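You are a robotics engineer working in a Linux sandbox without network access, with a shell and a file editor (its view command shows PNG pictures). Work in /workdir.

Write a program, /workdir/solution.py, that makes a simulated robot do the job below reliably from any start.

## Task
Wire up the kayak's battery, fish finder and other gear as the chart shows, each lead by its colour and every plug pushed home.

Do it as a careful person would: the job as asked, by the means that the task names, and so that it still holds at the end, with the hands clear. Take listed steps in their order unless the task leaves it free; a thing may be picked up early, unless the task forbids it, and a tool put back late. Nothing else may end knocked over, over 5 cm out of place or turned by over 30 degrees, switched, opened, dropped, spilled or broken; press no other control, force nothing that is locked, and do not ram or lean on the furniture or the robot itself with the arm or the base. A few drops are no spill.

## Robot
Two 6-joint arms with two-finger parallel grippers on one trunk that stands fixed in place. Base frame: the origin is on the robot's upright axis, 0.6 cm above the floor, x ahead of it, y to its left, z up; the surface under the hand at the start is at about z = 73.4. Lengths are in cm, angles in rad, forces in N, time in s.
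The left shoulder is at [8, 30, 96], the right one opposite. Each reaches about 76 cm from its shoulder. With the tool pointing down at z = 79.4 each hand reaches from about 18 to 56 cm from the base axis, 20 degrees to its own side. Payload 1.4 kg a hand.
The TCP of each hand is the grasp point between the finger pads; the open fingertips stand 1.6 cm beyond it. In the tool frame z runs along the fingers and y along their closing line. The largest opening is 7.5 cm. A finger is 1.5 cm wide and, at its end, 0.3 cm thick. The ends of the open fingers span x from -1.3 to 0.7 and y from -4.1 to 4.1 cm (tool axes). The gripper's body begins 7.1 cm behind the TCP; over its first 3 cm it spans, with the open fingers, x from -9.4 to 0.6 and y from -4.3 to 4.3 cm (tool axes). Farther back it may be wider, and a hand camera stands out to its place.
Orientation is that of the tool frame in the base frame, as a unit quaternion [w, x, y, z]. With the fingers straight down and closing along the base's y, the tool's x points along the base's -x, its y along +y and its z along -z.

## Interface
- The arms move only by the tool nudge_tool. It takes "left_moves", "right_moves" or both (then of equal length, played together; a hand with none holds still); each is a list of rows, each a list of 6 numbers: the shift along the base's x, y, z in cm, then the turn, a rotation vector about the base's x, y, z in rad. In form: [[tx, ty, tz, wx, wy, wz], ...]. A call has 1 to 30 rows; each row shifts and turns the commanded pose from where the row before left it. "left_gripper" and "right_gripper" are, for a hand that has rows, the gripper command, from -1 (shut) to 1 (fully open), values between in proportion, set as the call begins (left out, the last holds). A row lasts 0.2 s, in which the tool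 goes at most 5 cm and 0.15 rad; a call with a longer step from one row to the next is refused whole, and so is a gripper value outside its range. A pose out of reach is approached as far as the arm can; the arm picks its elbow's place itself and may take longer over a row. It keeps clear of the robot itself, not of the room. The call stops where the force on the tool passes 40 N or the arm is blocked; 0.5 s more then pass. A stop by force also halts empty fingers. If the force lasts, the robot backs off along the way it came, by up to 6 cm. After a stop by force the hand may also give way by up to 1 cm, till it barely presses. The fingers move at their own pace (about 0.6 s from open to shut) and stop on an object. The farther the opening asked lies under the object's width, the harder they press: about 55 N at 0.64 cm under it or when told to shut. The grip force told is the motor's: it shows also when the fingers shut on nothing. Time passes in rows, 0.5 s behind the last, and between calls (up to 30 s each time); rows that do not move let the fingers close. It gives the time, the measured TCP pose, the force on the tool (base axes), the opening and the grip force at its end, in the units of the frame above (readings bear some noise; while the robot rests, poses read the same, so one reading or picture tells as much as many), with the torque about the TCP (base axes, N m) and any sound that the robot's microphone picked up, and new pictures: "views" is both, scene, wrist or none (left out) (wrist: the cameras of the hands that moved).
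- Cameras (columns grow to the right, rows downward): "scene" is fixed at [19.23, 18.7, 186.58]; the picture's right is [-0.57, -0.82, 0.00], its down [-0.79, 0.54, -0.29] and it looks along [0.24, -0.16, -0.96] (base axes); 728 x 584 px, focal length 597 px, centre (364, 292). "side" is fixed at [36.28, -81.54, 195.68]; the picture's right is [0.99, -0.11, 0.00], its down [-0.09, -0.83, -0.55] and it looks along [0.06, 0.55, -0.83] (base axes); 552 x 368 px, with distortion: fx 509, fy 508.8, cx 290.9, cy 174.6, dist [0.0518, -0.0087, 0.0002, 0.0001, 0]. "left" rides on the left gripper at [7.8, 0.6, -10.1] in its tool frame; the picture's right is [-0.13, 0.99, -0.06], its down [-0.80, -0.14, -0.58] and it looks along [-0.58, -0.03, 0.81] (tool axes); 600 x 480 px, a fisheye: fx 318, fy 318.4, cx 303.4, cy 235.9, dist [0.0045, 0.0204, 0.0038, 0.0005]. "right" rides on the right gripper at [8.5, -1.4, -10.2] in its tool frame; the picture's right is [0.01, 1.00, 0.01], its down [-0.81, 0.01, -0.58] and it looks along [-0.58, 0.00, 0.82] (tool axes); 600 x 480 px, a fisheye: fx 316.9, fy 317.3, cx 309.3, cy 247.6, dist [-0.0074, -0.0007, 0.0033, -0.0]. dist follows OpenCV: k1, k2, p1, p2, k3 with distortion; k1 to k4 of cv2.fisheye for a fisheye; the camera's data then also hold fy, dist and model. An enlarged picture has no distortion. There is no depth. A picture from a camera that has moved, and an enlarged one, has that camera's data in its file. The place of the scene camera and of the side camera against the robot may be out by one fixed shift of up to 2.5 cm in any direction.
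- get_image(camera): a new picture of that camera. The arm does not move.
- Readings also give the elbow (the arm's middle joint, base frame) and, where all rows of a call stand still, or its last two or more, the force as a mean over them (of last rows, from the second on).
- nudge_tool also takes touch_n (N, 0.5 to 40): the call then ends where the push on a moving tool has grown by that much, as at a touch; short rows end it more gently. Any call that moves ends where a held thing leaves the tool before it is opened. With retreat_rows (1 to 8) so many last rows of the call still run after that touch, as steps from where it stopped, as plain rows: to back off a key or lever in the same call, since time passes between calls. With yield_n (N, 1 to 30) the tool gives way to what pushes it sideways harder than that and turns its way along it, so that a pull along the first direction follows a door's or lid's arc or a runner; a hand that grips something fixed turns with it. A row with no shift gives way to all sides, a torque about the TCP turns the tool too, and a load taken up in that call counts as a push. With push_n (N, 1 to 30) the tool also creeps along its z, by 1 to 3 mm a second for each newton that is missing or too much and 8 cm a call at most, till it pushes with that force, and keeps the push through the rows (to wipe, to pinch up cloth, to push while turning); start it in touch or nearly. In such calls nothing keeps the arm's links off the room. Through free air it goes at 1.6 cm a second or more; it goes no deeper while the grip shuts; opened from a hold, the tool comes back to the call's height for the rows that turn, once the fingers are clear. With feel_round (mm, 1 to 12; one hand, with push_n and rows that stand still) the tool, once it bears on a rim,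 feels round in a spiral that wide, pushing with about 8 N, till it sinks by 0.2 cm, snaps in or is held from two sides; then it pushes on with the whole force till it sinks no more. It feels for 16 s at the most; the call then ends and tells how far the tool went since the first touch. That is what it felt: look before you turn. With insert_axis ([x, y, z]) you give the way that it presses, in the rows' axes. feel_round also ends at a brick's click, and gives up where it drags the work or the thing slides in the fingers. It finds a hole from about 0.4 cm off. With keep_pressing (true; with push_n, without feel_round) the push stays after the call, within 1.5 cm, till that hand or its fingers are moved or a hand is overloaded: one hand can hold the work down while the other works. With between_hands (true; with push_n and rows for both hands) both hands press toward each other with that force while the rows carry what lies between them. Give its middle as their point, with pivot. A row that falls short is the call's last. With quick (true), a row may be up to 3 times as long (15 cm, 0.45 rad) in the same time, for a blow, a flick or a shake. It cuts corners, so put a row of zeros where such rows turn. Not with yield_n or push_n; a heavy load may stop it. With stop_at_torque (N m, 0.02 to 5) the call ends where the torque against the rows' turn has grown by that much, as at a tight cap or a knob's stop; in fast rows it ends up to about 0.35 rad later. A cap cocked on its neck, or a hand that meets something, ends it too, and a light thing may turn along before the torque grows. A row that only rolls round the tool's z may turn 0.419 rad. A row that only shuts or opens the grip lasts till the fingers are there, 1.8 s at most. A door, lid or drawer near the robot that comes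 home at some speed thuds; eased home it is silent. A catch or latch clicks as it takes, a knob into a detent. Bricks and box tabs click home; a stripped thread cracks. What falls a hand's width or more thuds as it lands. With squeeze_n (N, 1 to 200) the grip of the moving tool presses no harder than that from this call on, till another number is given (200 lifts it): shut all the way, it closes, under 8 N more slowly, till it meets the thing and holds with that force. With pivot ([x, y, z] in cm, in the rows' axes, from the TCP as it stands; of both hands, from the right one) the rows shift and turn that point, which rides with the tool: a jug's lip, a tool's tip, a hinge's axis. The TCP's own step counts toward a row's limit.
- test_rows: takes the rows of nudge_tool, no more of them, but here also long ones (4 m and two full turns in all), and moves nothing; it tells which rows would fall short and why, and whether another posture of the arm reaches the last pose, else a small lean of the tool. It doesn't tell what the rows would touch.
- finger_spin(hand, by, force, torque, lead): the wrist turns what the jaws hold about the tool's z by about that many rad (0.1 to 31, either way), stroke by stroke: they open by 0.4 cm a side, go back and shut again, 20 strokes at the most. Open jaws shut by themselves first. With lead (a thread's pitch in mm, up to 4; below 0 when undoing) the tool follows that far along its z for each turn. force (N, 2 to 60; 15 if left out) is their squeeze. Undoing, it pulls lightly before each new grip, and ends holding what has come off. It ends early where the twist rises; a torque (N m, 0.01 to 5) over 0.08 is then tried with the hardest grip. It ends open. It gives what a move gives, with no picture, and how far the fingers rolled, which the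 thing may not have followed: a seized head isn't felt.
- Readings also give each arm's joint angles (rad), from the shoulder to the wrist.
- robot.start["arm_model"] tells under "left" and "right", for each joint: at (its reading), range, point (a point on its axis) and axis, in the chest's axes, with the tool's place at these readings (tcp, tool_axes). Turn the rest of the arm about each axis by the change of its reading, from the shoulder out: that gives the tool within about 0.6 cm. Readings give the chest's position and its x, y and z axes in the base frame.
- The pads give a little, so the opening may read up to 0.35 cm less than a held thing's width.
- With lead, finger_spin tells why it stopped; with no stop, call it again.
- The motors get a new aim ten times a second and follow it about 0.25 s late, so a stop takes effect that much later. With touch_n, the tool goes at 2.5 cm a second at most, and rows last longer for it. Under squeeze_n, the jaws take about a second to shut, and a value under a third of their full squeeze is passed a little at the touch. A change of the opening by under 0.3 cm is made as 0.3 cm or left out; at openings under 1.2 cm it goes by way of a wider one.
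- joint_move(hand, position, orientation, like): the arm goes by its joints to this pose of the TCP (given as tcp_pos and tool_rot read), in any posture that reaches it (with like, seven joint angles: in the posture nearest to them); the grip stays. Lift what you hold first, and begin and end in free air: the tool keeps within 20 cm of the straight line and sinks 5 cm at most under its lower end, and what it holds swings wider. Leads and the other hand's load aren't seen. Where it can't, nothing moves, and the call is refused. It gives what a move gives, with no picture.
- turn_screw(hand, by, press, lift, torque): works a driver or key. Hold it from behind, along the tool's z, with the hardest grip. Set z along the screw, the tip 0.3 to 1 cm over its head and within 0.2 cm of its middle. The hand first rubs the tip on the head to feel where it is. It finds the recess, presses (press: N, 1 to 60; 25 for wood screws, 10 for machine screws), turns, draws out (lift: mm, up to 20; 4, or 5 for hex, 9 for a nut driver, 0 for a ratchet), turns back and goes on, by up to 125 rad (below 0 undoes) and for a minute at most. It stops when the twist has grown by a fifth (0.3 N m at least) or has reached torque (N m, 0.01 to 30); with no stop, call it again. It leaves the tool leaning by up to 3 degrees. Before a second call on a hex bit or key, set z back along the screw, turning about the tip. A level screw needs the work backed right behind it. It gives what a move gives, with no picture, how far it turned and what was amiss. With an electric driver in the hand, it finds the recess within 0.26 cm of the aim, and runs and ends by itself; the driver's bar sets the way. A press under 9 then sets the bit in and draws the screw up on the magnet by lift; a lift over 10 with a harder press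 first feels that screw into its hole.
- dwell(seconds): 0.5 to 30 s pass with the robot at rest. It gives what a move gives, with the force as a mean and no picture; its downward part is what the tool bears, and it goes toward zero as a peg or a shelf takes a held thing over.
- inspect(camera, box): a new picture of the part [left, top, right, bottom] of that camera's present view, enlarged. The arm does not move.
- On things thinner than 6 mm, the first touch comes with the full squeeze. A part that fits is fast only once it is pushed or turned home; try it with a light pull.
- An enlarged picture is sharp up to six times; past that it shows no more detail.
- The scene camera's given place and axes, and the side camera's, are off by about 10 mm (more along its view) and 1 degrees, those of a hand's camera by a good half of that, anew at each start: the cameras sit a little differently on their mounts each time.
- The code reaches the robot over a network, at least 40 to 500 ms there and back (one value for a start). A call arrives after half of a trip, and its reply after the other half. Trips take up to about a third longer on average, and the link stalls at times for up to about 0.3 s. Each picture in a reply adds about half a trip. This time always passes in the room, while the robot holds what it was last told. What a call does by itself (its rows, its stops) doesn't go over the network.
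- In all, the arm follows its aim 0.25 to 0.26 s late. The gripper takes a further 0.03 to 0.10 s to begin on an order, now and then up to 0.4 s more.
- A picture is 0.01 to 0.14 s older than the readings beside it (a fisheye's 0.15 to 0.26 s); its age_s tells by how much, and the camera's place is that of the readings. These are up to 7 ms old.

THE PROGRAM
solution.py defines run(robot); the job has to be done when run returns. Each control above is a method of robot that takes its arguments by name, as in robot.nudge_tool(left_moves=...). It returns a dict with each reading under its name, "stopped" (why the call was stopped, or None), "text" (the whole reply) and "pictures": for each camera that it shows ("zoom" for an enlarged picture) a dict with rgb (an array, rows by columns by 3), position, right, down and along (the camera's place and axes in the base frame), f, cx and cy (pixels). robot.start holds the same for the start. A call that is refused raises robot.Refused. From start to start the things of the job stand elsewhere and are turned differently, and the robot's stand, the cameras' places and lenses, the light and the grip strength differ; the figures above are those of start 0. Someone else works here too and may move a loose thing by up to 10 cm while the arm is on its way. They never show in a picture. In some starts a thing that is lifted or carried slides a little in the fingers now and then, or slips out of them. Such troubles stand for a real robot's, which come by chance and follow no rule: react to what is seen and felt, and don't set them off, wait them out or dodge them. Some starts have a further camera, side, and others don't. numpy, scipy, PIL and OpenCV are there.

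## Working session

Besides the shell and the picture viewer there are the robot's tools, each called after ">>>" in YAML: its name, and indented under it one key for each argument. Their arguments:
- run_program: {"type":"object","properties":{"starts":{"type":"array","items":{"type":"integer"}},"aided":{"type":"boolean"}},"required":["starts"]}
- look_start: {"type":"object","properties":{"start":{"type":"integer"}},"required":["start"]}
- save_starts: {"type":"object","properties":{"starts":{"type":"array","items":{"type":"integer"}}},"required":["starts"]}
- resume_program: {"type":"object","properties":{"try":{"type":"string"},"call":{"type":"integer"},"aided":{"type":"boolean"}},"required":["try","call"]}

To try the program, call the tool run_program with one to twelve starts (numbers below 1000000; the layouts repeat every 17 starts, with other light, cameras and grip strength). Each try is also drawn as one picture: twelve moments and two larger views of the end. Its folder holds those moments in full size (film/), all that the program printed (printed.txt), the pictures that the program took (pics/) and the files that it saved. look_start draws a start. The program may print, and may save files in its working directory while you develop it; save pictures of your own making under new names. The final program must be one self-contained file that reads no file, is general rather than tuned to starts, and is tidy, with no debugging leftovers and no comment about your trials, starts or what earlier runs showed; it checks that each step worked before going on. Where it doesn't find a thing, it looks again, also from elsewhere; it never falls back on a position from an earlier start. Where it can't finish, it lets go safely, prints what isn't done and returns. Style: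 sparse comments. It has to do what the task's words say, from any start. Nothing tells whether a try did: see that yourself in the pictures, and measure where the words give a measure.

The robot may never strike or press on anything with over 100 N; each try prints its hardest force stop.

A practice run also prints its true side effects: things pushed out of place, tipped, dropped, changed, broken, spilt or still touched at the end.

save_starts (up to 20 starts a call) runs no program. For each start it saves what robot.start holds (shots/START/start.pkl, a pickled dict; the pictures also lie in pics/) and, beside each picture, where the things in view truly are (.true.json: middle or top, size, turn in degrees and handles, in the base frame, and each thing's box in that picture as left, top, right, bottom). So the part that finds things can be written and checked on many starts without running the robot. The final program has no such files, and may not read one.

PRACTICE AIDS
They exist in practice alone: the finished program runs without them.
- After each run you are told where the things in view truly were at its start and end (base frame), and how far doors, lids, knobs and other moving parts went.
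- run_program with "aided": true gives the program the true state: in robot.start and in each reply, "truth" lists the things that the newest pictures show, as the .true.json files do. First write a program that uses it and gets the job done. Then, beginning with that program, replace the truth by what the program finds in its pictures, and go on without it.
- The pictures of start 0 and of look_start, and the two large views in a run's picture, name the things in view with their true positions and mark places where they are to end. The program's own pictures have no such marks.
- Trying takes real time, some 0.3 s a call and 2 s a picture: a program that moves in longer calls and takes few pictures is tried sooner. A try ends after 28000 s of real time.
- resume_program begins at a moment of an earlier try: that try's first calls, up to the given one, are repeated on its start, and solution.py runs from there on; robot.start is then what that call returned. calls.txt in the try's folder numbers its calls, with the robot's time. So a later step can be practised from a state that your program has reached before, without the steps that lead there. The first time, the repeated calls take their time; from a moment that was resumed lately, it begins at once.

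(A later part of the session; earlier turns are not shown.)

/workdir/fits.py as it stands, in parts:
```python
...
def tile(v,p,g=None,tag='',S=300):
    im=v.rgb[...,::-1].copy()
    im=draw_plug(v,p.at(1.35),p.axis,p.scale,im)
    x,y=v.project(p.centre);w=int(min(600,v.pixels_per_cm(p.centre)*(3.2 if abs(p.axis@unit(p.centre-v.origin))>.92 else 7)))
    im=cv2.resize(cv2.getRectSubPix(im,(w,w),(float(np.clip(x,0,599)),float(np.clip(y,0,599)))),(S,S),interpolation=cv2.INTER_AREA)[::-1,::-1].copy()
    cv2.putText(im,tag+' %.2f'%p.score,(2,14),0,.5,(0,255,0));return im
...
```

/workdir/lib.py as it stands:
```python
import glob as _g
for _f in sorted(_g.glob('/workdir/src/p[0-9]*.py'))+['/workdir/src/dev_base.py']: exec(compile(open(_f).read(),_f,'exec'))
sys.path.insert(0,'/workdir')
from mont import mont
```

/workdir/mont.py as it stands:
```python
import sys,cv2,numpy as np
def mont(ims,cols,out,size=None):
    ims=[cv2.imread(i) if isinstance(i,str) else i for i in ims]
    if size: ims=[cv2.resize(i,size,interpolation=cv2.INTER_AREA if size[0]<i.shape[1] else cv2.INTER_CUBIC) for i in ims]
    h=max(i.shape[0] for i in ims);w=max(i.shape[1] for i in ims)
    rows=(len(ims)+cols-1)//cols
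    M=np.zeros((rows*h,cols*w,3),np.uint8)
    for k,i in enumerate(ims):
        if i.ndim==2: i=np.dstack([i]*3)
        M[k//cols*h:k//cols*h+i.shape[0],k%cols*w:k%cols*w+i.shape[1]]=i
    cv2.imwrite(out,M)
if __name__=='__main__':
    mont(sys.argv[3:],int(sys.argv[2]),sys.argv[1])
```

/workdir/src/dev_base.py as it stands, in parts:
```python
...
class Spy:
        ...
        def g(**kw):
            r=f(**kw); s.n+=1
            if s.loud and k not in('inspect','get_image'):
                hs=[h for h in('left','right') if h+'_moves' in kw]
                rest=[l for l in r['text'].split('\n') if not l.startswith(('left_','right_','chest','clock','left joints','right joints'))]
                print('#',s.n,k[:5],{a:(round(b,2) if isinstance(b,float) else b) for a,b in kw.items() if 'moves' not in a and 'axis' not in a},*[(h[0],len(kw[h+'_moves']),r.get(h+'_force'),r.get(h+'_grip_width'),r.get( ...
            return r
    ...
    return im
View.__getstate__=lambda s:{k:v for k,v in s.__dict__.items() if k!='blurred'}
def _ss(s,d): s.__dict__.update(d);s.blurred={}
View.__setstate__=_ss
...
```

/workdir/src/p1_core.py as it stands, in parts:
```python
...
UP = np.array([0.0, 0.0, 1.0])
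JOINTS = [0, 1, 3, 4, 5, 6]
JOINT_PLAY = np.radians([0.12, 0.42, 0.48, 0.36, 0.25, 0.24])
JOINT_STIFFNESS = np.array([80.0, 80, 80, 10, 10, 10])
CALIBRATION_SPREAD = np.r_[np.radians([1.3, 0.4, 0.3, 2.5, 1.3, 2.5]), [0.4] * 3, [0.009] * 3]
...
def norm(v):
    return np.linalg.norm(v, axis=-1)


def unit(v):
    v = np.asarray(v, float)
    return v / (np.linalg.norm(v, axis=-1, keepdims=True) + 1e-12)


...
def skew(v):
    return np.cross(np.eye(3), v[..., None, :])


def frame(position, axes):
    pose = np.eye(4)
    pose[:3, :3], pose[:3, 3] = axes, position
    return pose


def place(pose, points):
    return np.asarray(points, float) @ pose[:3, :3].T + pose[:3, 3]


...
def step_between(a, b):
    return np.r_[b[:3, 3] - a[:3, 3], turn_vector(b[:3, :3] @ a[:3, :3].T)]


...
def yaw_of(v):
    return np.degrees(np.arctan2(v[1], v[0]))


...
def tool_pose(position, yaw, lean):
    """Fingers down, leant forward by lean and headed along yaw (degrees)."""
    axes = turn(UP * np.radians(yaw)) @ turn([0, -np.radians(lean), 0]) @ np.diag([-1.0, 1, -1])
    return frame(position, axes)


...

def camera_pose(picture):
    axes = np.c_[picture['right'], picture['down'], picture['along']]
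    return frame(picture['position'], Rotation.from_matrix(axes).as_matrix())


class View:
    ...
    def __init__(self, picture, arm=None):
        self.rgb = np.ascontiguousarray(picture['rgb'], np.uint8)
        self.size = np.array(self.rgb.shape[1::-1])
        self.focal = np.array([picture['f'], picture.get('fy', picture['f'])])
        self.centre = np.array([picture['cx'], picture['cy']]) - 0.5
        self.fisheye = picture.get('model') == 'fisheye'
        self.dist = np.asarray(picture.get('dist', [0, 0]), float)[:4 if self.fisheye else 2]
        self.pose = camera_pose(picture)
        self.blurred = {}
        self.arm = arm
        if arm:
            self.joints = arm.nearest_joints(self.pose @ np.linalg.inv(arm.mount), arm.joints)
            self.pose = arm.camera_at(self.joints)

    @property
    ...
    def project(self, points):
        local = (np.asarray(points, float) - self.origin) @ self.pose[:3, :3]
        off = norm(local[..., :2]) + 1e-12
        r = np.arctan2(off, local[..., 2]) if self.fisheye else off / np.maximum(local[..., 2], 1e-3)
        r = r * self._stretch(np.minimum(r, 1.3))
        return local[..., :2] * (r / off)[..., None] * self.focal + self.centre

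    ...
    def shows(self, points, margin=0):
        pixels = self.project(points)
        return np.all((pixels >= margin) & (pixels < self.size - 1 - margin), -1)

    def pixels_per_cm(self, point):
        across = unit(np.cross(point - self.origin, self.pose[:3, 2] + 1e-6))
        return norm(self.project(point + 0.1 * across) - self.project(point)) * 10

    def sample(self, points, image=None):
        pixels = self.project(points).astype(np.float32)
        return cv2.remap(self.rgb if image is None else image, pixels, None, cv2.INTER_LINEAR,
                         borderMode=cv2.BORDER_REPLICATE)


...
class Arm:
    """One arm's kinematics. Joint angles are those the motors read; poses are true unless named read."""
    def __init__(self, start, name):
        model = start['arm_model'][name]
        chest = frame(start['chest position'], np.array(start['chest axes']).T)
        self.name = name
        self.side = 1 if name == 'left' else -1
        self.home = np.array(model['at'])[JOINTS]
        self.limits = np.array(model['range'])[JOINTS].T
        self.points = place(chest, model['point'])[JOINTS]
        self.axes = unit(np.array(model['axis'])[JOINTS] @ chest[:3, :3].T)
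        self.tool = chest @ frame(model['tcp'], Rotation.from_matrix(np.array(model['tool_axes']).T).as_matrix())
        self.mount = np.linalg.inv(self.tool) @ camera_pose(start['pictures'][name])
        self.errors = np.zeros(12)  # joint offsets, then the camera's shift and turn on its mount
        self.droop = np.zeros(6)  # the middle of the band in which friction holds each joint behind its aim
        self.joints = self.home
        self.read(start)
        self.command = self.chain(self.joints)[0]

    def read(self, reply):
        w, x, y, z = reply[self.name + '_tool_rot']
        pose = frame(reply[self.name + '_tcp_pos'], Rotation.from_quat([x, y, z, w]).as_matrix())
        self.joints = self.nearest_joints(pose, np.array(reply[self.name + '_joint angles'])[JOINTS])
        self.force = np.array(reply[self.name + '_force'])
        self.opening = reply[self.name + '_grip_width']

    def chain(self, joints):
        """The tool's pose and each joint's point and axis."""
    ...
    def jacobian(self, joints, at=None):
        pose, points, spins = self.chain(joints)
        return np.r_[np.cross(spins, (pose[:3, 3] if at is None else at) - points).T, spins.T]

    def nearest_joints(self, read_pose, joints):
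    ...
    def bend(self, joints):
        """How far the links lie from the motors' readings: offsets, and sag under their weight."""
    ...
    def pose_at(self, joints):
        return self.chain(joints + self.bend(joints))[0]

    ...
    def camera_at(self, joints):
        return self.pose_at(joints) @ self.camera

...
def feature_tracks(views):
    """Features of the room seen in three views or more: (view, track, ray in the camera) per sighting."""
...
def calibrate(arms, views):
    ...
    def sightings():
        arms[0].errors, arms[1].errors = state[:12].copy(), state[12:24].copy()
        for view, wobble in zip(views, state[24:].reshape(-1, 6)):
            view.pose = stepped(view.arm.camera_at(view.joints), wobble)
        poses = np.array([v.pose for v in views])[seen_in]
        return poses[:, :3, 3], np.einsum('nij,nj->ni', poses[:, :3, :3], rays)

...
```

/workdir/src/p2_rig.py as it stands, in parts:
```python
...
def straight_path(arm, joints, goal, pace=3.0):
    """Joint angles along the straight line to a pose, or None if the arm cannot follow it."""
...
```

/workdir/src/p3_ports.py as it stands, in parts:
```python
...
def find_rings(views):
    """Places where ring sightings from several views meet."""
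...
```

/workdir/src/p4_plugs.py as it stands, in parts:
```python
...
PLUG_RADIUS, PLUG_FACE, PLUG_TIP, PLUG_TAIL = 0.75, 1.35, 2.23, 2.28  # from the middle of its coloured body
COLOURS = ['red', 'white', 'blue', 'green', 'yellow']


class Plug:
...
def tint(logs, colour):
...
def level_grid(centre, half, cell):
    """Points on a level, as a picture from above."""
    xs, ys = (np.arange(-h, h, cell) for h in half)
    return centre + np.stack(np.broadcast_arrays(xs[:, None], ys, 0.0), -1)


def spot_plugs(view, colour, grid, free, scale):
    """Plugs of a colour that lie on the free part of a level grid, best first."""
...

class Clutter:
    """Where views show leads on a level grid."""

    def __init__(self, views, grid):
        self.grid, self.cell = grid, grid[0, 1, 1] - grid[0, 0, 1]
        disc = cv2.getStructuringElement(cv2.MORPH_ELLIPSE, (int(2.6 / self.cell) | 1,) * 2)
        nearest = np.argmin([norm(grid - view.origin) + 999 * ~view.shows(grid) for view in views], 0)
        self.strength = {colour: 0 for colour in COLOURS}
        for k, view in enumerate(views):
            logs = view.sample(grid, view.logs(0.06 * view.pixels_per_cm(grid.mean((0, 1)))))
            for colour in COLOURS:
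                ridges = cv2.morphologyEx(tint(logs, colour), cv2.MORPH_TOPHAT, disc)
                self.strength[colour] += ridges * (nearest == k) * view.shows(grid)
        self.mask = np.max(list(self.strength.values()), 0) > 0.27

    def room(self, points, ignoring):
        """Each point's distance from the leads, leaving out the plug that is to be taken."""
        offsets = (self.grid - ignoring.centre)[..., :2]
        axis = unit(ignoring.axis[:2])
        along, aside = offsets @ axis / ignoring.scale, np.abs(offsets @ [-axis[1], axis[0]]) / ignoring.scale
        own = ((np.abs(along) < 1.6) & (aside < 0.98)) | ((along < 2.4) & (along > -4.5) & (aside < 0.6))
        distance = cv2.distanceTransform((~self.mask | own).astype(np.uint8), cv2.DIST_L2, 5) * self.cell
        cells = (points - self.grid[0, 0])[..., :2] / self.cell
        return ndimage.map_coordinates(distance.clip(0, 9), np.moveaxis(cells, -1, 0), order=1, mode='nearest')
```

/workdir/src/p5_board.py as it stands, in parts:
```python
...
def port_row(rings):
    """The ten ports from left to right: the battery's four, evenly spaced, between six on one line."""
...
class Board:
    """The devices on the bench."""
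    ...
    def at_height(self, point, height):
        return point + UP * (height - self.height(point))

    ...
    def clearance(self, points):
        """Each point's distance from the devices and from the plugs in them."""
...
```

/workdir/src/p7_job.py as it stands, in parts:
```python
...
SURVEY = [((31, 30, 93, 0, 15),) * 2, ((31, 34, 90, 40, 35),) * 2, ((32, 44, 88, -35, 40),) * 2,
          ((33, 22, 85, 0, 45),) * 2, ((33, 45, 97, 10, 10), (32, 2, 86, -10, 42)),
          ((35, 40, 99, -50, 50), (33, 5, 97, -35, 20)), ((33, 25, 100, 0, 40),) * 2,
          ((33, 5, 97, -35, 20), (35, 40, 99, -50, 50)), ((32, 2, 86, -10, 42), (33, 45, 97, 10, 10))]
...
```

```bash
cd /workdir && cat > tmp/lag.py <<'E'
exec(open('lib.py').read())
out=[]
for f in sorted(glob.glob('runs/00[89]_*/D.pkl')):
    D=pickle.load(open(f,'rb'));V=D['V'];A0=[Arm(D['start'],n) for n in('left','right')]
    lags=[np.zeros(6)]*2;dirs=[np.zeros(6)]*2
    for i,S in enumerate(SURVEY):
        for k,(a,(x,y,z,yaw,l)) in enumerate(zip(A0,S)):
            P=straight_path(a,V[2*i+k].joints,tool_pose([x,y*a.side,z],yaw*a.side,l))
            lags.append(P[-1]-V[2*i+2+k].joints);dirs.append(P[-1]-P[-2])
    seen_in,track,rays=feature_tracks(V)
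    out.append(dict(f=f,arms=D['arms'],J=[v.joints for v in V],P=[v.pose for v in V],lags=np.array(lags),dirs=np.array(dirs),seen=seen_in,track=track,rays=rays))
    if len(out)<3:
        for l,d in zip(lags,dirs): print(np.degrees(l),np.degrees(d))
pickle.dump(out,open('tmp/tracks.pkl','wb'))
E
python3 tmp/lag.py
```

```text
[0. 0. 0. 0. 0. 0.] [0. 0. 0. 0. 0. 0.]
[0. 0. 0. 0. 0. 0.] [0. 0. 0. 0. 0. 0.]
[-0.29 -0.52  0.85 -0.95 -0.32  0.03] [-0.12 -8.8   5.69 -0.66 -0.14  0.07]
[ 0.35 -0.86  0.95 -0.48  0.17  0.3 ] [ 0.1  -8.81  5.63 -0.65  0.06  0.1 ]
[ 0.09 -0.65  0.78 -0.77  0.51  0.39] [ 0.35 -0.87  2.45 -2.7   3.66  5.18]
[ 0.53 -0.4   0.76 -0.89  0.86  0.83] [ 0.44 -0.91  2.44 -2.58  3.74  5.23]
[-0.18  0.63 -0.77  0.44 -0.56 -0.12] [ -2.14   4.7   -4.6    6.12  -2.46 -10.82]
[-0.26  0.74 -0.72  0.81 -0.61 -0.73] [ -2.11   4.69  -4.57   6.07  -2.45 -10.78]
[ 0.34  0.79 -0.83 -0.64  0.22  0.53] [ 9.3   4.21 -1.69 -1.14  9.43 10.18]
[ 0.08  0.22 -0.41 -0.33  0.48  0.15] [ 9.3   4.2  -1.65 -1.16  9.39 10.16]
[-0.05  0.64 -0.5   0.12  0.08 -0.09] [-3.37  5.69 -9.47  7.5   0.9  -2.49]
[ 0.18  0.82 -1.14  0.81  0.35  0.1 ] [ 2.85  4.07 -5.83  2.69  0.58  1.56]
[-0.46  1.11 -1.21  0.79 -0.84 -1.1 ] [-0.77  1.78 -1.08  3.68 -3.67 -8.57]
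[-0.43  0.73 -1.08  0.71 -0.37 -0.52] [-1.98  2.61 -8.95 10.05 -4.06 -5.87]
[ 0.27  0.44 -0.99  0.47  0.6   0.36] [ 7.83  1.76 -1.97  2.18  9.43 10.55]
[-0.43 -0.57  0.71 -0.58 -0.38 -0.63] [-5.94 -4.03  2.62 -1.56 -0.65 -0.8 ]
[ 0.12  0.59 -0.27  0.05 -0.43 -0.53] [ 2.72  6.49 -7.21  3.22 -1.89 -1.63]
[-0.37  0.59 -0.81  0.79 -0.83 -0.55] [ -3.75   7.72  -7.2   10.02  -2.53 -14.82]
[ 0.24  0.85  0.55 -0.59  0.55  0.48] [ 2.85  2.75  4.22 -8.15  5.95  5.87]
[ 0.13  0.42 -0.44  0.14  0.36  0.11] [ 0.46  2.36 -2.31  2.    3.83  5.11]
[0. 0. 0. 0. 0. 0.] [0. 0. 0. 0. 0. 0.]
[0. 0. 0. 0. 0. 0.] [0. 0. 0. 0. 0. 0.]
[-0.19 -0.89  0.91 -0.7  -0.28  0.11] [-0.14 -8.79  5.71 -0.71 -0.09  0.06]
[ 0.07 -0.69  0.99 -0.92  0.19  0.38] [ 0.06 -8.81  5.65 -0.64  0.11  0.11]
[ 0.17 -0.48  0.55 -0.83  0.32  0.29] [ 0.36 -0.93  2.45 -2.65  3.67  5.19]
[ 0.43 -0.14  0.32 -0.39  0.83  0.79] [ 0.41 -0.87  2.45 -2.66  3.75  5.24]
[-0.11  0.7  -0.92  0.93 -0.27 -0.51] [ -2.11   4.72  -4.63   6.14  -2.47 -10.82]
[-0.24  0.65 -0.92  0.62 -0.33 -0.58] [ -2.09   4.69  -4.6    6.09  -2.42 -10.77]
[ 0.45  0.75 -1.05 -0.45  0.46  0.33] [ 9.29  4.21 -1.7  -1.08  9.4  10.15]
[-0.17  0.58 -0.72 -0.5   0.05  0.09] [ 9.27  4.2  -1.7  -1.1   9.43 10.11]
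[-0.11  0.93 -1.19  0.86  0.23 -0.12] [-3.35  5.68 -9.49  7.51  0.92 -2.49]
[ 0.11  0.75 -0.97  0.94  0.43  0.32] [ 2.81  4.09 -5.85  2.65  0.53  1.53]
[-0.3   0.68 -0.8   0.66 -0.58 -0.5 ] [-0.77  1.8  -1.15  3.74 -3.64 -8.57]
[-0.22  0.6  -0.74  0.16 -0.11 -0.42] [-2.    2.59 -8.89 10.05 -4.03 -5.84]
[ 0.34  0.58 -0.95  0.47  0.4   0.2 ] [ 7.88  1.76 -1.97  2.24  9.47 10.62]
[-0.31 -0.26  0.31 -0.41  0.01  0.  ] [-5.88 -4.06  2.68 -1.64 -0.6  -0.77]
[ 0.3   0.94 -1.29  0.82 -0.35 -0.45] [ 2.72  6.52 -7.22  3.23 -1.92 -1.66]
[-0.13  0.46 -0.46 -0.08 -0.55  0.23] [ -3.73   7.7   -7.19   9.94  -2.52 -14.68]
[ 0.29  0.78  0.12 -0.25  0.43  0.21] [ 2.87  2.77  4.06 -7.98  5.96  5.88]
[ 0.26  0.55 -0.68  0.38  0.23  0.76] [ 0.48  2.38 -2.31  1.97  3.87  5.14]
```

```bash
cd /workdir && cat > tmp/lag2.py <<'E'
exec(open('lib.py').read())
T=pickle.load(open('tmp/tracks.pkl','rb'))
def info(R):
    seen,track,rays=R['seen'],R['track'],R['rays'];P=np.array(R['P']);count=len(P);marks=track.max()+1
    o=P[seen,:3,3];d=np.einsum('nij,nj->ni',P[seen,:3,:3],rays)
    lead=np.unique(track,return_index=True)[1];tr=o[lead]+d[lead]*np.geomspace(10,500,60)[:,None,None]
    pts=tr[np.argmin([np.bincount(track,norm(unit(t[track]-o)-d)) for t in tr],0),np.arange(marks)]
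    def blocks(v,i,n): return sparse.bsr_matrix((v,i,np.arange(len(i)+1)),shape=(3*len(i),v.shape[2]*n))
    for k in range(8):
        reach=norm(pts[track]-o);to=unit(pts[track]-o);miss=to-d;w=500/np.hypot(1,norm(miss)/.0015)[:,None,None]
        sl=(np.eye(3)-to[:,:,None]*to[:,None])/reach[:,None,None]*w
        bp=blocks(sl,track,marks);bv=blocks(np.concatenate([-sl,skew(d)*w],2),seen,count)
        far=np.bincount(track,reach)/np.bincount(track)
        inv=(bp.T@bp+sparse.diags(np.repeat(10/far**2,3))).tobsr((3,3));inv.data=np.linalg.inv(inv.data)
        res=(miss*w[:,0]).ravel();mv=-(inv@(bp.T@res)).reshape(-1,3)
        if k<7: pts=pts+mv/np.maximum(1,norm(mv)/(.3*far))[:,None]
    mx=bv.T@bp
    return (bv.T@bv-mx@inv@mx.T).toarray(),bv.T@res-mx@(inv@(bp.T@res))
def torque(a,j):
    pose,points,spins=a.chain(j)
    centres=np.array([points[0],(points[1]+points[2])/2,(points[2]+points[3])/2,points[4],points[5],points[5]+4*pose[:3,2]])
    W=np.triu(np.tile([0,14.4,9.6,4.6,3.9,5.9],(6,1)))
    return np.sum(spins*np.cross((W@centres-W.sum(1)[:,None]*points)/100,-UP),1)
for R in T:
    R['H'],R['g']=info(R);R['tau']=np.array([torque(R['arms'][i%2],j) for i,j in enumerate(R['J'])])
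    R['Jac']=[];R['w0']=[]
    for i,j in enumerate(R['J']):
        a=R['arms'][i%2];l=j+a.bend(j);R['Jac'].append(np.c_[a.jacobian(l,R['P'][i][:3,3]),np.kron(np.eye(2),a.chain(l)[0][:3,:3])]);R['w0'].append(step_between(a.camera_at(j),R['P'][i]))
pickle.dump(T,open('tmp/tracks2.pkl','wb'))
E
python3 tmp/lag2.py; cat > tmp/lag3.py <<'E'
exec(open('lib.py').read())
T=pickle.load(open('tmp/tracks2.pkl','rb'))
def fit(name,feat,wp=.03,wr=.001):
    A=0;B=0;C=0;ld=0
    for R in T:
        n=len(R['J']);F=[np.atleast_2d(feat(R,i)) for i in range(n)];m=F[0].size
        S=np.zeros((6*n,m+24+6*n));S[:,m+24:]=np.eye(6*n)
        for i in range(n):
            S[6*i:6*i+6,:m]=np.concatenate([R['Jac'][i][:,:6]*f*np.pi/180 for f in F[i]],1)
            S[6*i:6*i+6,m+12*(i%2):m+12*(i%2)+12]=R['Jac'][i]
        w0=np.ravel(R['w0']);e0=np.r_[R['arms'][0].errors,R['arms'][1].errors]
        c=w0+S[:,m:m+24]@e0
        prior=np.r_[CALIBRATION_SPREAD,CALIBRATION_SPREAD,np.tile([wp]*3+[wr]*3,n)]**-2
        H=S.T@R['H']@S+np.diag(np.r_[np.zeros(m),prior]);g=S.T@(R['g']-R['H']@c);k=c@R['H']@c-2*R['g']@c
        X=np.linalg.solve(H[m:,m:],np.c_[H[m:,:m],g[m:]])
        A=A+H[:m,:m]-H[:m,m:]@X[:,:m];B=B+g[:m]-H[:m,m:]@X[:,m];C+=k-g[m:]@X[:,m];ld+=np.linalg.slogdet(H[m:,m:])[1]-np.log(prior).sum()
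    A=A+np.eye(m)*4;x=-np.linalg.solve(A,B)
    print(name,wp,wr,'chi2 %.0f nll %.0f'%(C+B@x,C+B@x+ld));print(np.c_[x.reshape(-1,6),np.sqrt(np.diag(np.linalg.inv(A))).reshape(-1,6)])
np.set_printoptions(precision=3)
sg=lambda R,i:np.tanh(R['dirs'][i]/.002)
fit('none',lambda R,i:np.zeros(6));fit('none',lambda R,i:np.zeros(6),.06,.002)
fit('dir',sg)
fit('lag',lambda R,i:np.degrees(R['lags'][i]))
fit('dir+lag',lambda R,i:[sg(R,i),np.degrees(R['lags'][i])])
fit('dir+tau',lambda R,i:[sg(R,i),R['tau'][i],np.tanh(R['tau'][i]/.1)])
fit('dir+q',lambda R,i:[sg(R,i),R['J'][i]])
E
python3 tmp/lag3.py
```

```text
none 0.03 0.001 chi2 1835 nll 5688
[[-0.  -0.  -0.  -0.  -0.  -0.   0.5  0.5  0.5  0.5  0.5  0.5]]
none 0.06 0.002 chi2 760 nll 5816
[[-0.  -0.  -0.  -0.  -0.  -0.   0.5  0.5  0.5  0.5  0.5  0.5]]
dir 0.03 0.001 chi2 1008 nll 4861
[[-0.143 -0.032 -0.021 -0.031 -0.048 -0.029  0.006  0.007  0.006  0.006  0.006  0.006]]
lag 0.03 0.001 chi2 1455 nll 5307
[[-0.267 -0.041 -0.023 -0.062 -0.081 -0.008  0.018  0.01   0.008  0.01   0.014  0.014]]
dir+lag 0.03 0.001 chi2 1005 nll 4857
[[-0.144 -0.034 -0.025 -0.029 -0.045 -0.018  0.008  0.013  0.015  0.012  0.01   0.01 ]
 [ 0.006  0.002  0.005 -0.006 -0.009 -0.03   0.024  0.02   0.02   0.02   0.024  0.023]]
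dir+tau 0.03 0.001 chi2 981 nll 4833
[[-0.138 -0.033 -0.009 -0.008 -0.042 -0.027  0.006  0.009  0.008  0.009  0.007  0.007]
 [-0.    -0.007 -0.049 -0.004  0.066 -0.     0.5    0.004  0.013  0.027  0.092  0.5  ]
 [-0.     0.21   0.336  0.384 -0.028 -0.     0.5    0.079  0.086  0.237  0.022  0.5  ]]
dir+q 0.03 0.001 chi2 987 nll 4840
[[-0.138 -0.036 -0.015 -0.014 -0.045 -0.02   0.007  0.008  0.007  0.009  0.008  0.007]
 [-0.039  0.023  0.046 -0.001  0.077 -0.06   0.015  0.02   0.019  0.027  0.047  0.02 ]]
```

```bash
cd /workdir; cat > tmp/a.py <<'E'
exec(open('lib.py').read())
L=pickle.load(open('runs/016_start47/L.pkl','rb'))
print([n for n,_ in L['looks']])
t=[]
for k in (0,-1):
    for v in L['looks'][k][1]: t.append(cv2.resize(v.rgb[::-1,::-1,::-1],None,fx=1.5,fy=1.5))
mont(t,2,'tmp/a.jpg')
E
python3 tmp/a.py
```

```text
[11, 52, 64, 133, 138, 142, 147, 150, 155, 183, 212, 224, 271, 272, 277, 282, 363, 381]
```

View /workdir/tmp/a.jpg

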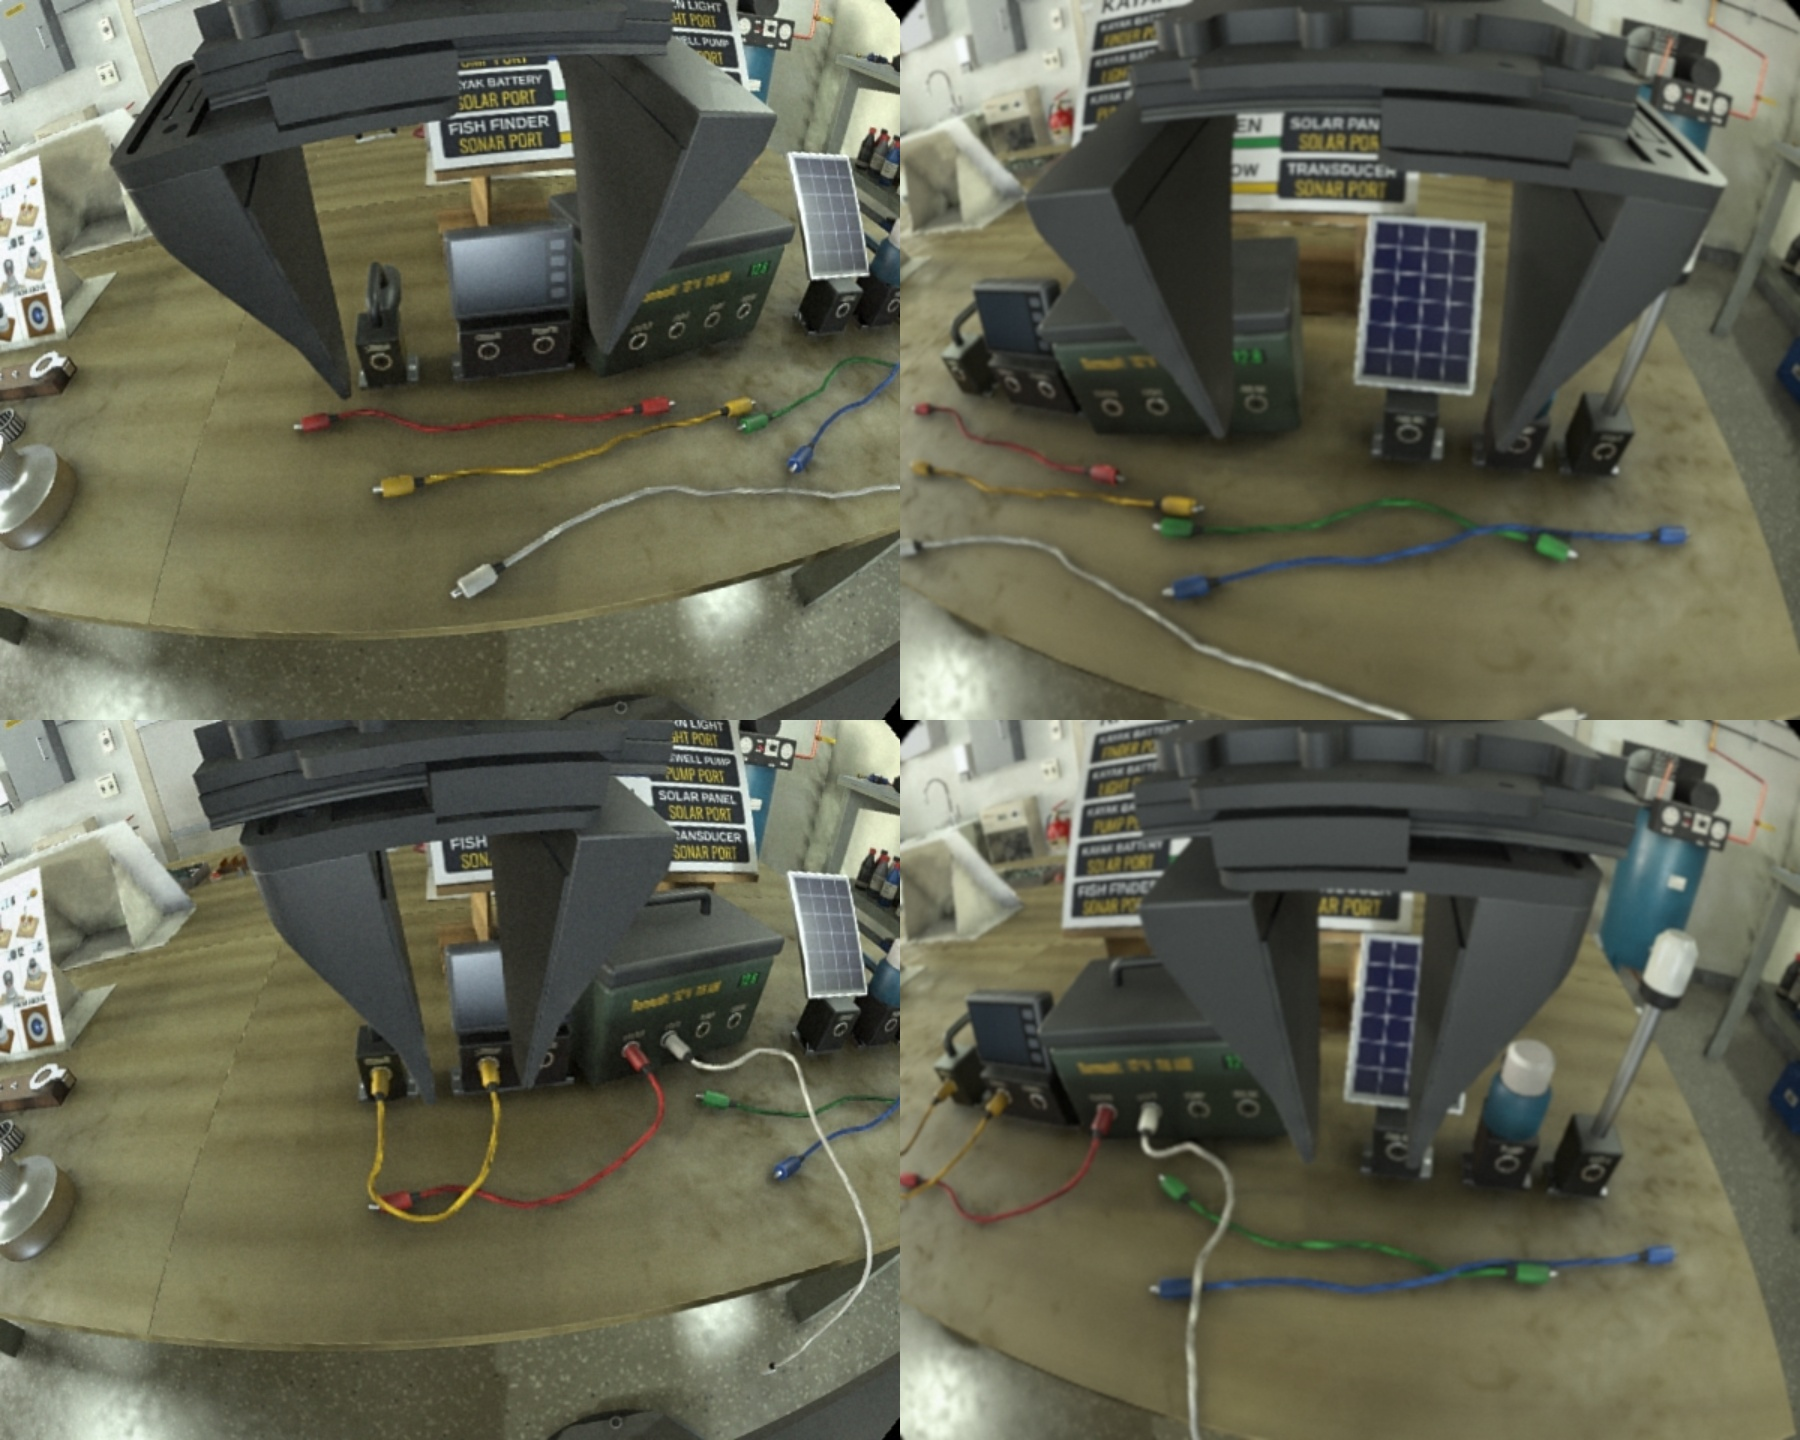

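```bash
cd /workdir && cp -r src src_old && python3 - <<'E'
import re
p='src/p1_core.py';s=open(p).read()
s=s.replace("JOINT_PLAY = np.radians([0.12, 0.42, 0.48, 0.36, 0.25, 0.24])","JOINT_PLAY = np.radians([0.26, 0.42, 0.48, 0.36, 0.29, 0.24])\nJOINT_BACKLASH = np.radians([0.14, 0, 0, 0, 0.04, 0])")
s=s.replace("""            self.joints = arm.nearest_joints(self.pose @ np.linalg.inv(arm.mount), arm.joints)
            self.pose = arm.camera_at(self.joints)
""","""            self.joints = arm.nearest_joints(self.pose @ np.linalg.inv(arm.mount), arm.joints) - arm.slack
            self.pose = arm.camera_at(self.joints)
            for finger in place(arm.pose_at(self.joints), finger_points(arm.opening)):
                cv2.fillConvexPoly(self.fingers, cv2.convexHull(self.project(finger).clip(-9999, 9999).astype(np.int32)), 1)
""")
s=s.replace("""        self.blurred = {}
        self.arm = arm
""","""        self.blurred = {}
        self.fingers = np.zeros(self.rgb.shape[:2], np.uint8)
        self.arm = arm
""")
s=s.replace("""        self.joints = self.home
        self.read(start)""","""        self.joints = self.home
        self.read(start, [self.home])""")
s=s.replace("""    def read(self, reply):
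        w, x, y, z""","""    def read(self, reply, course):
        \"\"\"Takes in a reply's readings. The course of aims that led there tells how the gears' slack lies.\"\"\"
        w, x, y, z""")
s=s.replace("""        self.joints = self.nearest_joints(pose, np.array(reply[self.name + '_joint angles'])[JOINTS])
""","""        motors = self.nearest_joints(pose, np.array(reply[self.name + '_joint angles'])[JOINTS])
        moved = motors - self.joints
        for aim in course:
            moved = np.where(np.abs(course[-1] - aim) > 2.2 * JOINT_PLAY, course[-1] - aim, moved)
        self.slack = moved.clip(-JOINT_BACKLASH, JOINT_BACKLASH)
        self.joints = motors - self.slack
""")
s=s.replace("""def camera_pose(picture):""","""def finger_points(opening):
    \"\"\"Points on the outside of either finger, from its tip up, in the tool frame.\"\"\"
    outline = [(0.5, 1.6, 0.3), (-0.5, 1.6, 0.3), (0.6, 0.3, 0.6), (-1.5, 0.3, 0.6), (0.6, -1.5, 1.2), (-3, -1.5, 0.9),
               (0.6, -3.5, 1.9), (-5, -3.4, 1.2), (-7.3, -4.7, 1.5), (-8.3, -5, 1.8), (-9.2, -5.3, 2), (0.6, -6, 2.7),
               (-4, -6, 2.7)]
    return np.array([[(x, way * (opening / 2 + y), z) for x, z, thick in outline for y in (0, thick)]
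                     for way in (1, -1)])


def camera_pose(picture):""")
open(p,'w').write(s)
E
cat > tmp/a.py <<'E'
exec(open('lib.py').read())
tiles=[]
for f in [sorted(glob.glob('runs/00[89]_*/D.pkl'))[i] for i in (0,5,9,12,14,3)]:
    D=pickle.load(open(f,'rb'));row=port_row(find_rings(D['V']));b=Board(row)
    grid=level_grid(b.at_height(b.middle*[1,0,1]-[12,0,0],.3),(20,62),.125)
    S={c:0 for c in COLOURS}
    for v in D['V'][2:4]:
        logs=v.sample(grid,v.logs(.6));bg=cv2.medianBlur(((logs-2.3)*75).clip(0,255).astype(np.uint8),41)/75+2.3
        for c in COLOURS: S[c]=np.maximum(S[c],(tint(logs,c)-tint(bg,c))*v.shows(grid))
    im=sum(S[c].clip(0,1)[...,None]*np.array(k)*(np.argmax([S[x] for x in COLOURS],0)==i)[...,None] for i,(c,k) in enumerate(zip(COLOURS,[(0,0,1),(1,1,1),(1,.4,0),(0,1,0),(0,1,1)])))
    tiles.append((im*400).clip(0,255).astype(np.uint8)[::-1,::-1].copy())
mont(tiles,2,'tmp/a.jpg')
E
python3 tmp/a.py
```

```text
(no output)
```

View /workdir/tmp/a.jpg

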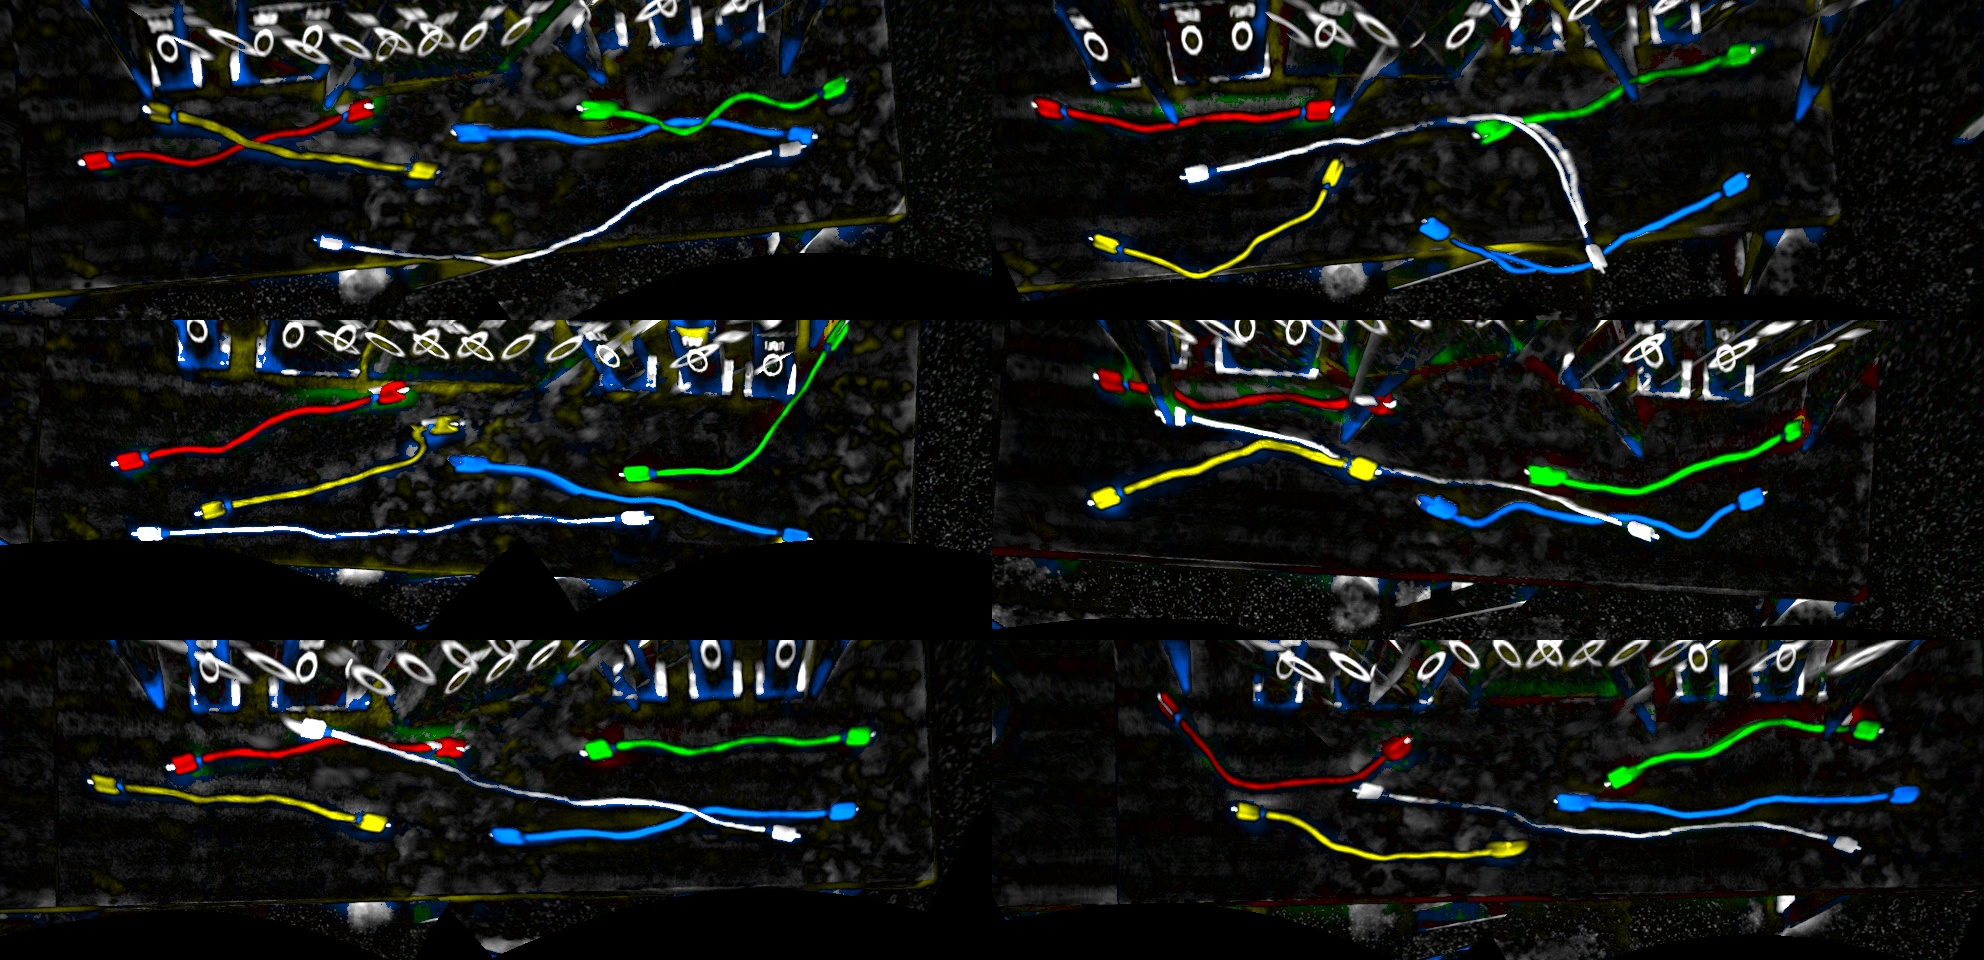

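```bash
cd /workdir && python3 - <<'E'
p='src/p4_plugs.py';s=open(p).read()
s=s[:s.index('class Clutter:')]
s+='''class Clutter:
    """Where views show leads on a level grid."""

    def __init__(self, views, grid):
        self.grid, self.cell = grid, grid[0, 1, 1] - grid[0, 0, 1]
        self.strength = {colour: np.zeros(grid.shape[:2], np.float32) for colour in COLOURS}
        ranges = np.array([norm(grid - view.origin) + 999 * ~view.shows(grid) for view in views])
        for view, near in zip(views, ranges < np.minimum(ranges.min(0) + 12, 999)):
            logs = view.sample(grid, view.logs(0.06 * view.pixels_per_cm(grid.mean((0, 1)))))
            bench = cv2.medianBlur((logs * 45).astype(np.uint8), int(5 / self.cell) | 1) / 45
            for colour, strength in self.strength.items():
                usual = tint(bench, colour).clip(-9 if colour == 'white' else 0)
                np.maximum(strength, (tint(logs, colour) - usual) * near, out=strength)

    def at(self, image, points):
        cells = (points - self.grid[0, 0])[..., :2] / self.cell
        return ndimage.map_coordinates(image, np.moveaxis(cells, -1, 0), order=1, mode='nearest')

    def mask(self, colours):
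        strengths = np.array([self.strength[colour] for colour in COLOURS])
        return (strengths.max(0) > 0.27) & np.isin(COLOURS, colours)[strengths.argmax(0)]

    def distances(self, mask):
        return cv2.distanceTransform((~mask).astype(np.uint8), cv2.DIST_L2, 5).clip(0, 999) * self.cell

    def trace(self, colour, start, direction):
        """The course of a cable from a point on, in steps of TRACE_STEP."""
        points = start + np.outer(np.linspace(-0.4, 0.4, 5), unit(np.cross(UP, direction)))
        paths, angles = points[:, None], np.full(5, np.radians(yaw_of(direction)))
        scores, peaks, best, course = np.zeros(5), np.zeros(5), 0, paths[2]
        bends = np.array([-0.5, -0.28, -0.12, 0, 0.12, 0.28, 0.5])
        while len(paths) and paths.shape[1] < 110:
            angles = (angles[:, None] + bends).ravel()
            parents = np.repeat(np.arange(len(paths)), len(bends))
            ahead = np.c_[np.cos(angles), np.sin(angles), 0 * angles]
            points = paths[parents, -1] + ahead * TRACE_STEP
            left, middle, right = (self.at(self.strength[colour], points + np.cross(UP, ahead) * aside)
                                   for aside in (0.55, 0, -0.55))
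            ridge = middle - 0.7 * np.maximum(left, right) - 0.3 * np.minimum(left, right)
            marks = np.tanh(ridge / 0.22).clip(0) + 0.2 * middle.clip(0, 1) - 0.55
            scores = (scores[:, None] - bends ** 2).ravel() + marks
            peaks = np.maximum(peaks[parents], scores)
            order = np.argsort(-scores)[:500]
            cells = np.round(np.c_[points[:, :2], angles][order] / 0.2)
            order = order[np.sort(np.unique(cells, axis=0, return_index=True)[1])][:120]
            order = order[scores[order] > np.maximum(peaks[order], best - 2) - 3.8]
            paths = np.concatenate([paths[parents[order]], points[order, None]], 1)
            angles, scores, peaks = angles[order], scores[order], peaks[order]
            if len(scores) and scores[0] > best:
                best, course = scores[0], paths[0]
        return course

'''
s=s.replace("COLOURS = ['red', 'white', 'blue', 'green', 'yellow']\n","COLOURS = ['red', 'white', 'blue', 'green', 'yellow']\nTRACE_STEP = 0.75\n")
open(p,'w').write(s)
p='src/p1_core.py';s=open(p).read()
s=s.replace("""        return np.all((pixels >= margin) & (pixels < self.size - 1 - margin), -1)
""","""        column, row = np.moveaxis(pixels.clip(0, self.size - 1).astype(int), -1, 0)
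        return np.all((pixels >= margin) & (pixels < self.size - 1 - margin), -1) & (self.fingers[row, column] == 0)
""")
open(p,'w').write(s)
p='src/dev_base.py';s=open(p).read()
s=s.replace("if k!='blurred'}","if k!='blurred'}").replace("def _ss(s,d): s.__dict__.update(d);s.blurred={}","def _ss(s,d): s.__dict__.update(d);s.blurred={};s.__dict__.setdefault('fingers',np.zeros(s.rgb.shape[:2],np.uint8))")
open(p,'w').write(s)
E
cat > tmp/a.py <<'E'
exec(open('lib.py').read())
tiles=[]
def show(views,b):
    grid=level_grid(b.at_height(b.middle*[1,0,1]-[12,0,0],.3),(20,62),.125)
    t0=time.time();C=Clutter(views,grid);t1=time.time()
    S=C.strength
    im=sum(S[c].clip(0,1)[...,None]*np.array(k)*(np.argmax([S[x] for x in COLOURS],0)==i)[...,None] for i,(c,k) in enumerate(zip(COLOURS,[(0,0,1),(1,1,1),(1,.4,0),(0,1,0),(0,1,1)])))
    im=(im*300).clip(0,255).astype(np.uint8)[::-1,::-1].copy()
    px=lambda p:np.int32(((grid[-1,-1]-p)[...,1::-1]*8).round())
    g2=grid+UP*.45;free=(b.clearance(g2)>.3)&((g2-b.middle)@b.inward<8);out=[]
    for c in COLOURS:
        found=sorted([p for v in views for p in spot_plugs(v,c,g2,free,b.scale)],key=lambda p:-p.score)
        found=[p for k,p in enumerate(found) if all(norm(p.centre-o.centre)>1.4 for o in found[:k])]
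        for p in found:
            T=C.trace(c,p.at(-PLUG_TAIL),-p.axis);cv2.polylines(im,[px(T)],False,(255,0,255),1);cv2.circle(im,tuple(px(T[-1]).tolist()),3,(255,255,0),-1)
            out.append('%s%.2f:%.0f'%(c[0],p.score,len(T)*.75))
    print('%.1f %.1f'%(t1-t0,time.time()-t1),*out);tiles.append(im)
for f in sorted(glob.glob('runs/00[89]_*/D.pkl')):
    D=pickle.load(open(f,'rb'));show(D['V'][2:4],Board(port_row(find_rings(D['V']))))
L=pickle.load(open('runs/016_start47/L.pkl','rb'))
for k in (1,3,12,-1): show(L['looks'][k][1],L['board'])
mont([tiles[i] for i in (3,5,6,7,9,12,15,16,17,18,19,20)],2,'tmp/a.jpg')
E
python3 tmp/a.py
```

```text
0.3 3.4 r0.75:33 r0.74:33 w0.79:62 w0.77:61 w0.56:21 w0.56:1 w0.55:38 w0.52:82 w0.48:4 b0.79:41 b0.75:38 g0.73:32 g0.67:32 y0.73:29 y0.66:33
0.3 3.0 r0.77:29 w0.87:62 w0.77:62 w0.50:4 w0.48:38 w0.48:20 b0.85:41 b0.78:41 g0.79:33 g0.74:32 y0.56:1 y0.50:1
0.3 3.2 r0.71:33 r0.67:33 w0.87:60 w0.85:61 w0.56:82 w0.54:1 w0.54:14 w0.54:82 w0.52:1 b0.87:41 b0.81:40 g0.79:33 g0.71:32 y0.74:34 y0.72:29 y0.51:2
0.2 2.9 r0.63:34 r0.51:34 w0.82:61 w0.76:62 w0.59:1 w0.56:7 w0.53:82 w0.52:1 b0.80:41 b0.73:41 b0.56:4 g0.76:32 g0.75:32 y0.79:34 y0.68:33
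0.2 2.5 r0.79:33 r0.75:33 w0.84:62 w0.49:1 b0.84:42 b0.77:43 b0.55:1 b0.50:32 b0.48:23 g0.72:32 g0.64:33 y0.70:34 y0.63:33
0.3 2.9 r0.73:34 r0.72:33 w0.84:62 w0.76:62 w0.61:2 w0.57:58 w0.53:38 w0.51:44 b0.84:41 b0.80:41 b0.52:4 g0.75:28 g0.66:32 y0.80:34 y0.77:34
0.2 3.0 r0.73:34 r0.64:33 w0.77:60 w0.71:62 w0.57:1 w0.54:82 w0.51:82 b0.72:1 b0.70:40 b0.51:14 g0.72:32 g0.65:32 y0.75:34 y0.71:33
0.3 3.1 r0.77:33 r0.71:32 w0.78:61 w0.74:61 w0.59:2 w0.57:22 w0.55:82 w0.50:4 w0.50:82 b0.72:41 b0.68:40 g0.75:32 g0.73:32 y0.81:33 y0.77:33
0.3 3.1 r0.75:34 r0.73:34 w0.78:62 w0.76:62 w0.55:28 w0.55:44 w0.54:82 w0.49:82 b0.75:41 g0.70:32 g0.65:32 y0.74:34 y0.63:34
0.3 3.0 r0.77:34 r0.71:33 w0.83:78 w0.74:62 w0.61:82 w0.59:82 w0.56:82 w0.55:82 w0.53:1 w0.53:82 b0.75:42 b0.48:1 g0.74:82 g0.71:32 y0.79:26 y0.64:32
0.2 2.9 r0.63:34 r0.54:34 w0.84:62 w0.81:62 w0.52:78 b0.84:41 b0.80:41 b0.53:29 g0.79:32 g0.69:33 y0.72:34 y0.68:34
0.3 2.8 r0.74:34 r0.63:33 w0.74:62 w0.61:1 w0.56:82 w0.55:1 w0.49:82 b0.72:41 b0.71:42 g0.77:32 g0.65:32 y0.62:32 y0.54:4
0.3 3.3 r0.67:28 w0.78:62 w0.53:82 w0.52:22 w0.52:78 w0.50:82 w0.50:20 b0.83:41 b0.81:41 b0.51:22 g0.76:31 g0.58:1 y0.82:33 y0.80:33
0.3 2.8 r0.79:33 r0.75:33 r0.49:4 w0.77:43 w0.50:82 b0.76:41 b0.73:40 g0.72:32 g0.64:32 y0.75:34 y0.70:33
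0.3 2.6 r0.75:33 r0.69:33 w0.83:62 w0.79:62 w0.57:82 w0.55:2 w0.54:1 w0.51:4 b0.81:42 b0.74:41 g0.76:32 g0.70:32 y0.82:33 y0.72:33
0.3 2.9 r0.61:25 w0.69:50 w0.55:18 w0.52:82 b0.68:41 b0.65:41 g0.76:31 g0.75:32 y0.83:33 y0.78:33
0.3 2.8 r0.78:33 r0.68:34 w0.79:54 w0.58:1 w0.48:35 b0.80:43 b0.71:41 b0.57:4 b0.57:17 b0.56:28 b0.55:5 b0.53:11 g0.71:33 g0.69:33 y0.61:34
0.3 3.0 r0.79:37 r0.56:37 r0.48:1 r0.48:4 w0.79:50 b0.73:41 b0.68:40 g0.69:32 g0.68:28 g0.49:3 y0.74:33 y0.71:29
0.3 3.3 r0.81:37 w0.71:1 w0.58:18 w0.52:41 w0.52:12 w0.49:20 w0.48:2 b0.72:41 b0.72:41 g0.71:32 g0.69:28 g0.52:2 y0.72:28 y0.71:34 y0.50:3
0.3 3.3 r0.65:38 w0.52:1 w0.51:58 b0.70:40 b0.62:41 g0.70:32 g0.68:32 g0.50:2 y0.66:1 y0.48:82
0.3 3.1 r0.63:37 w0.61:60 w0.58:1 w0.56:44 b0.68:40 b0.53:1 g0.66:32 g0.63:33 g0.50:4 y0.62:1 y0.51:5
```

View /workdir/tmp/a.jpg

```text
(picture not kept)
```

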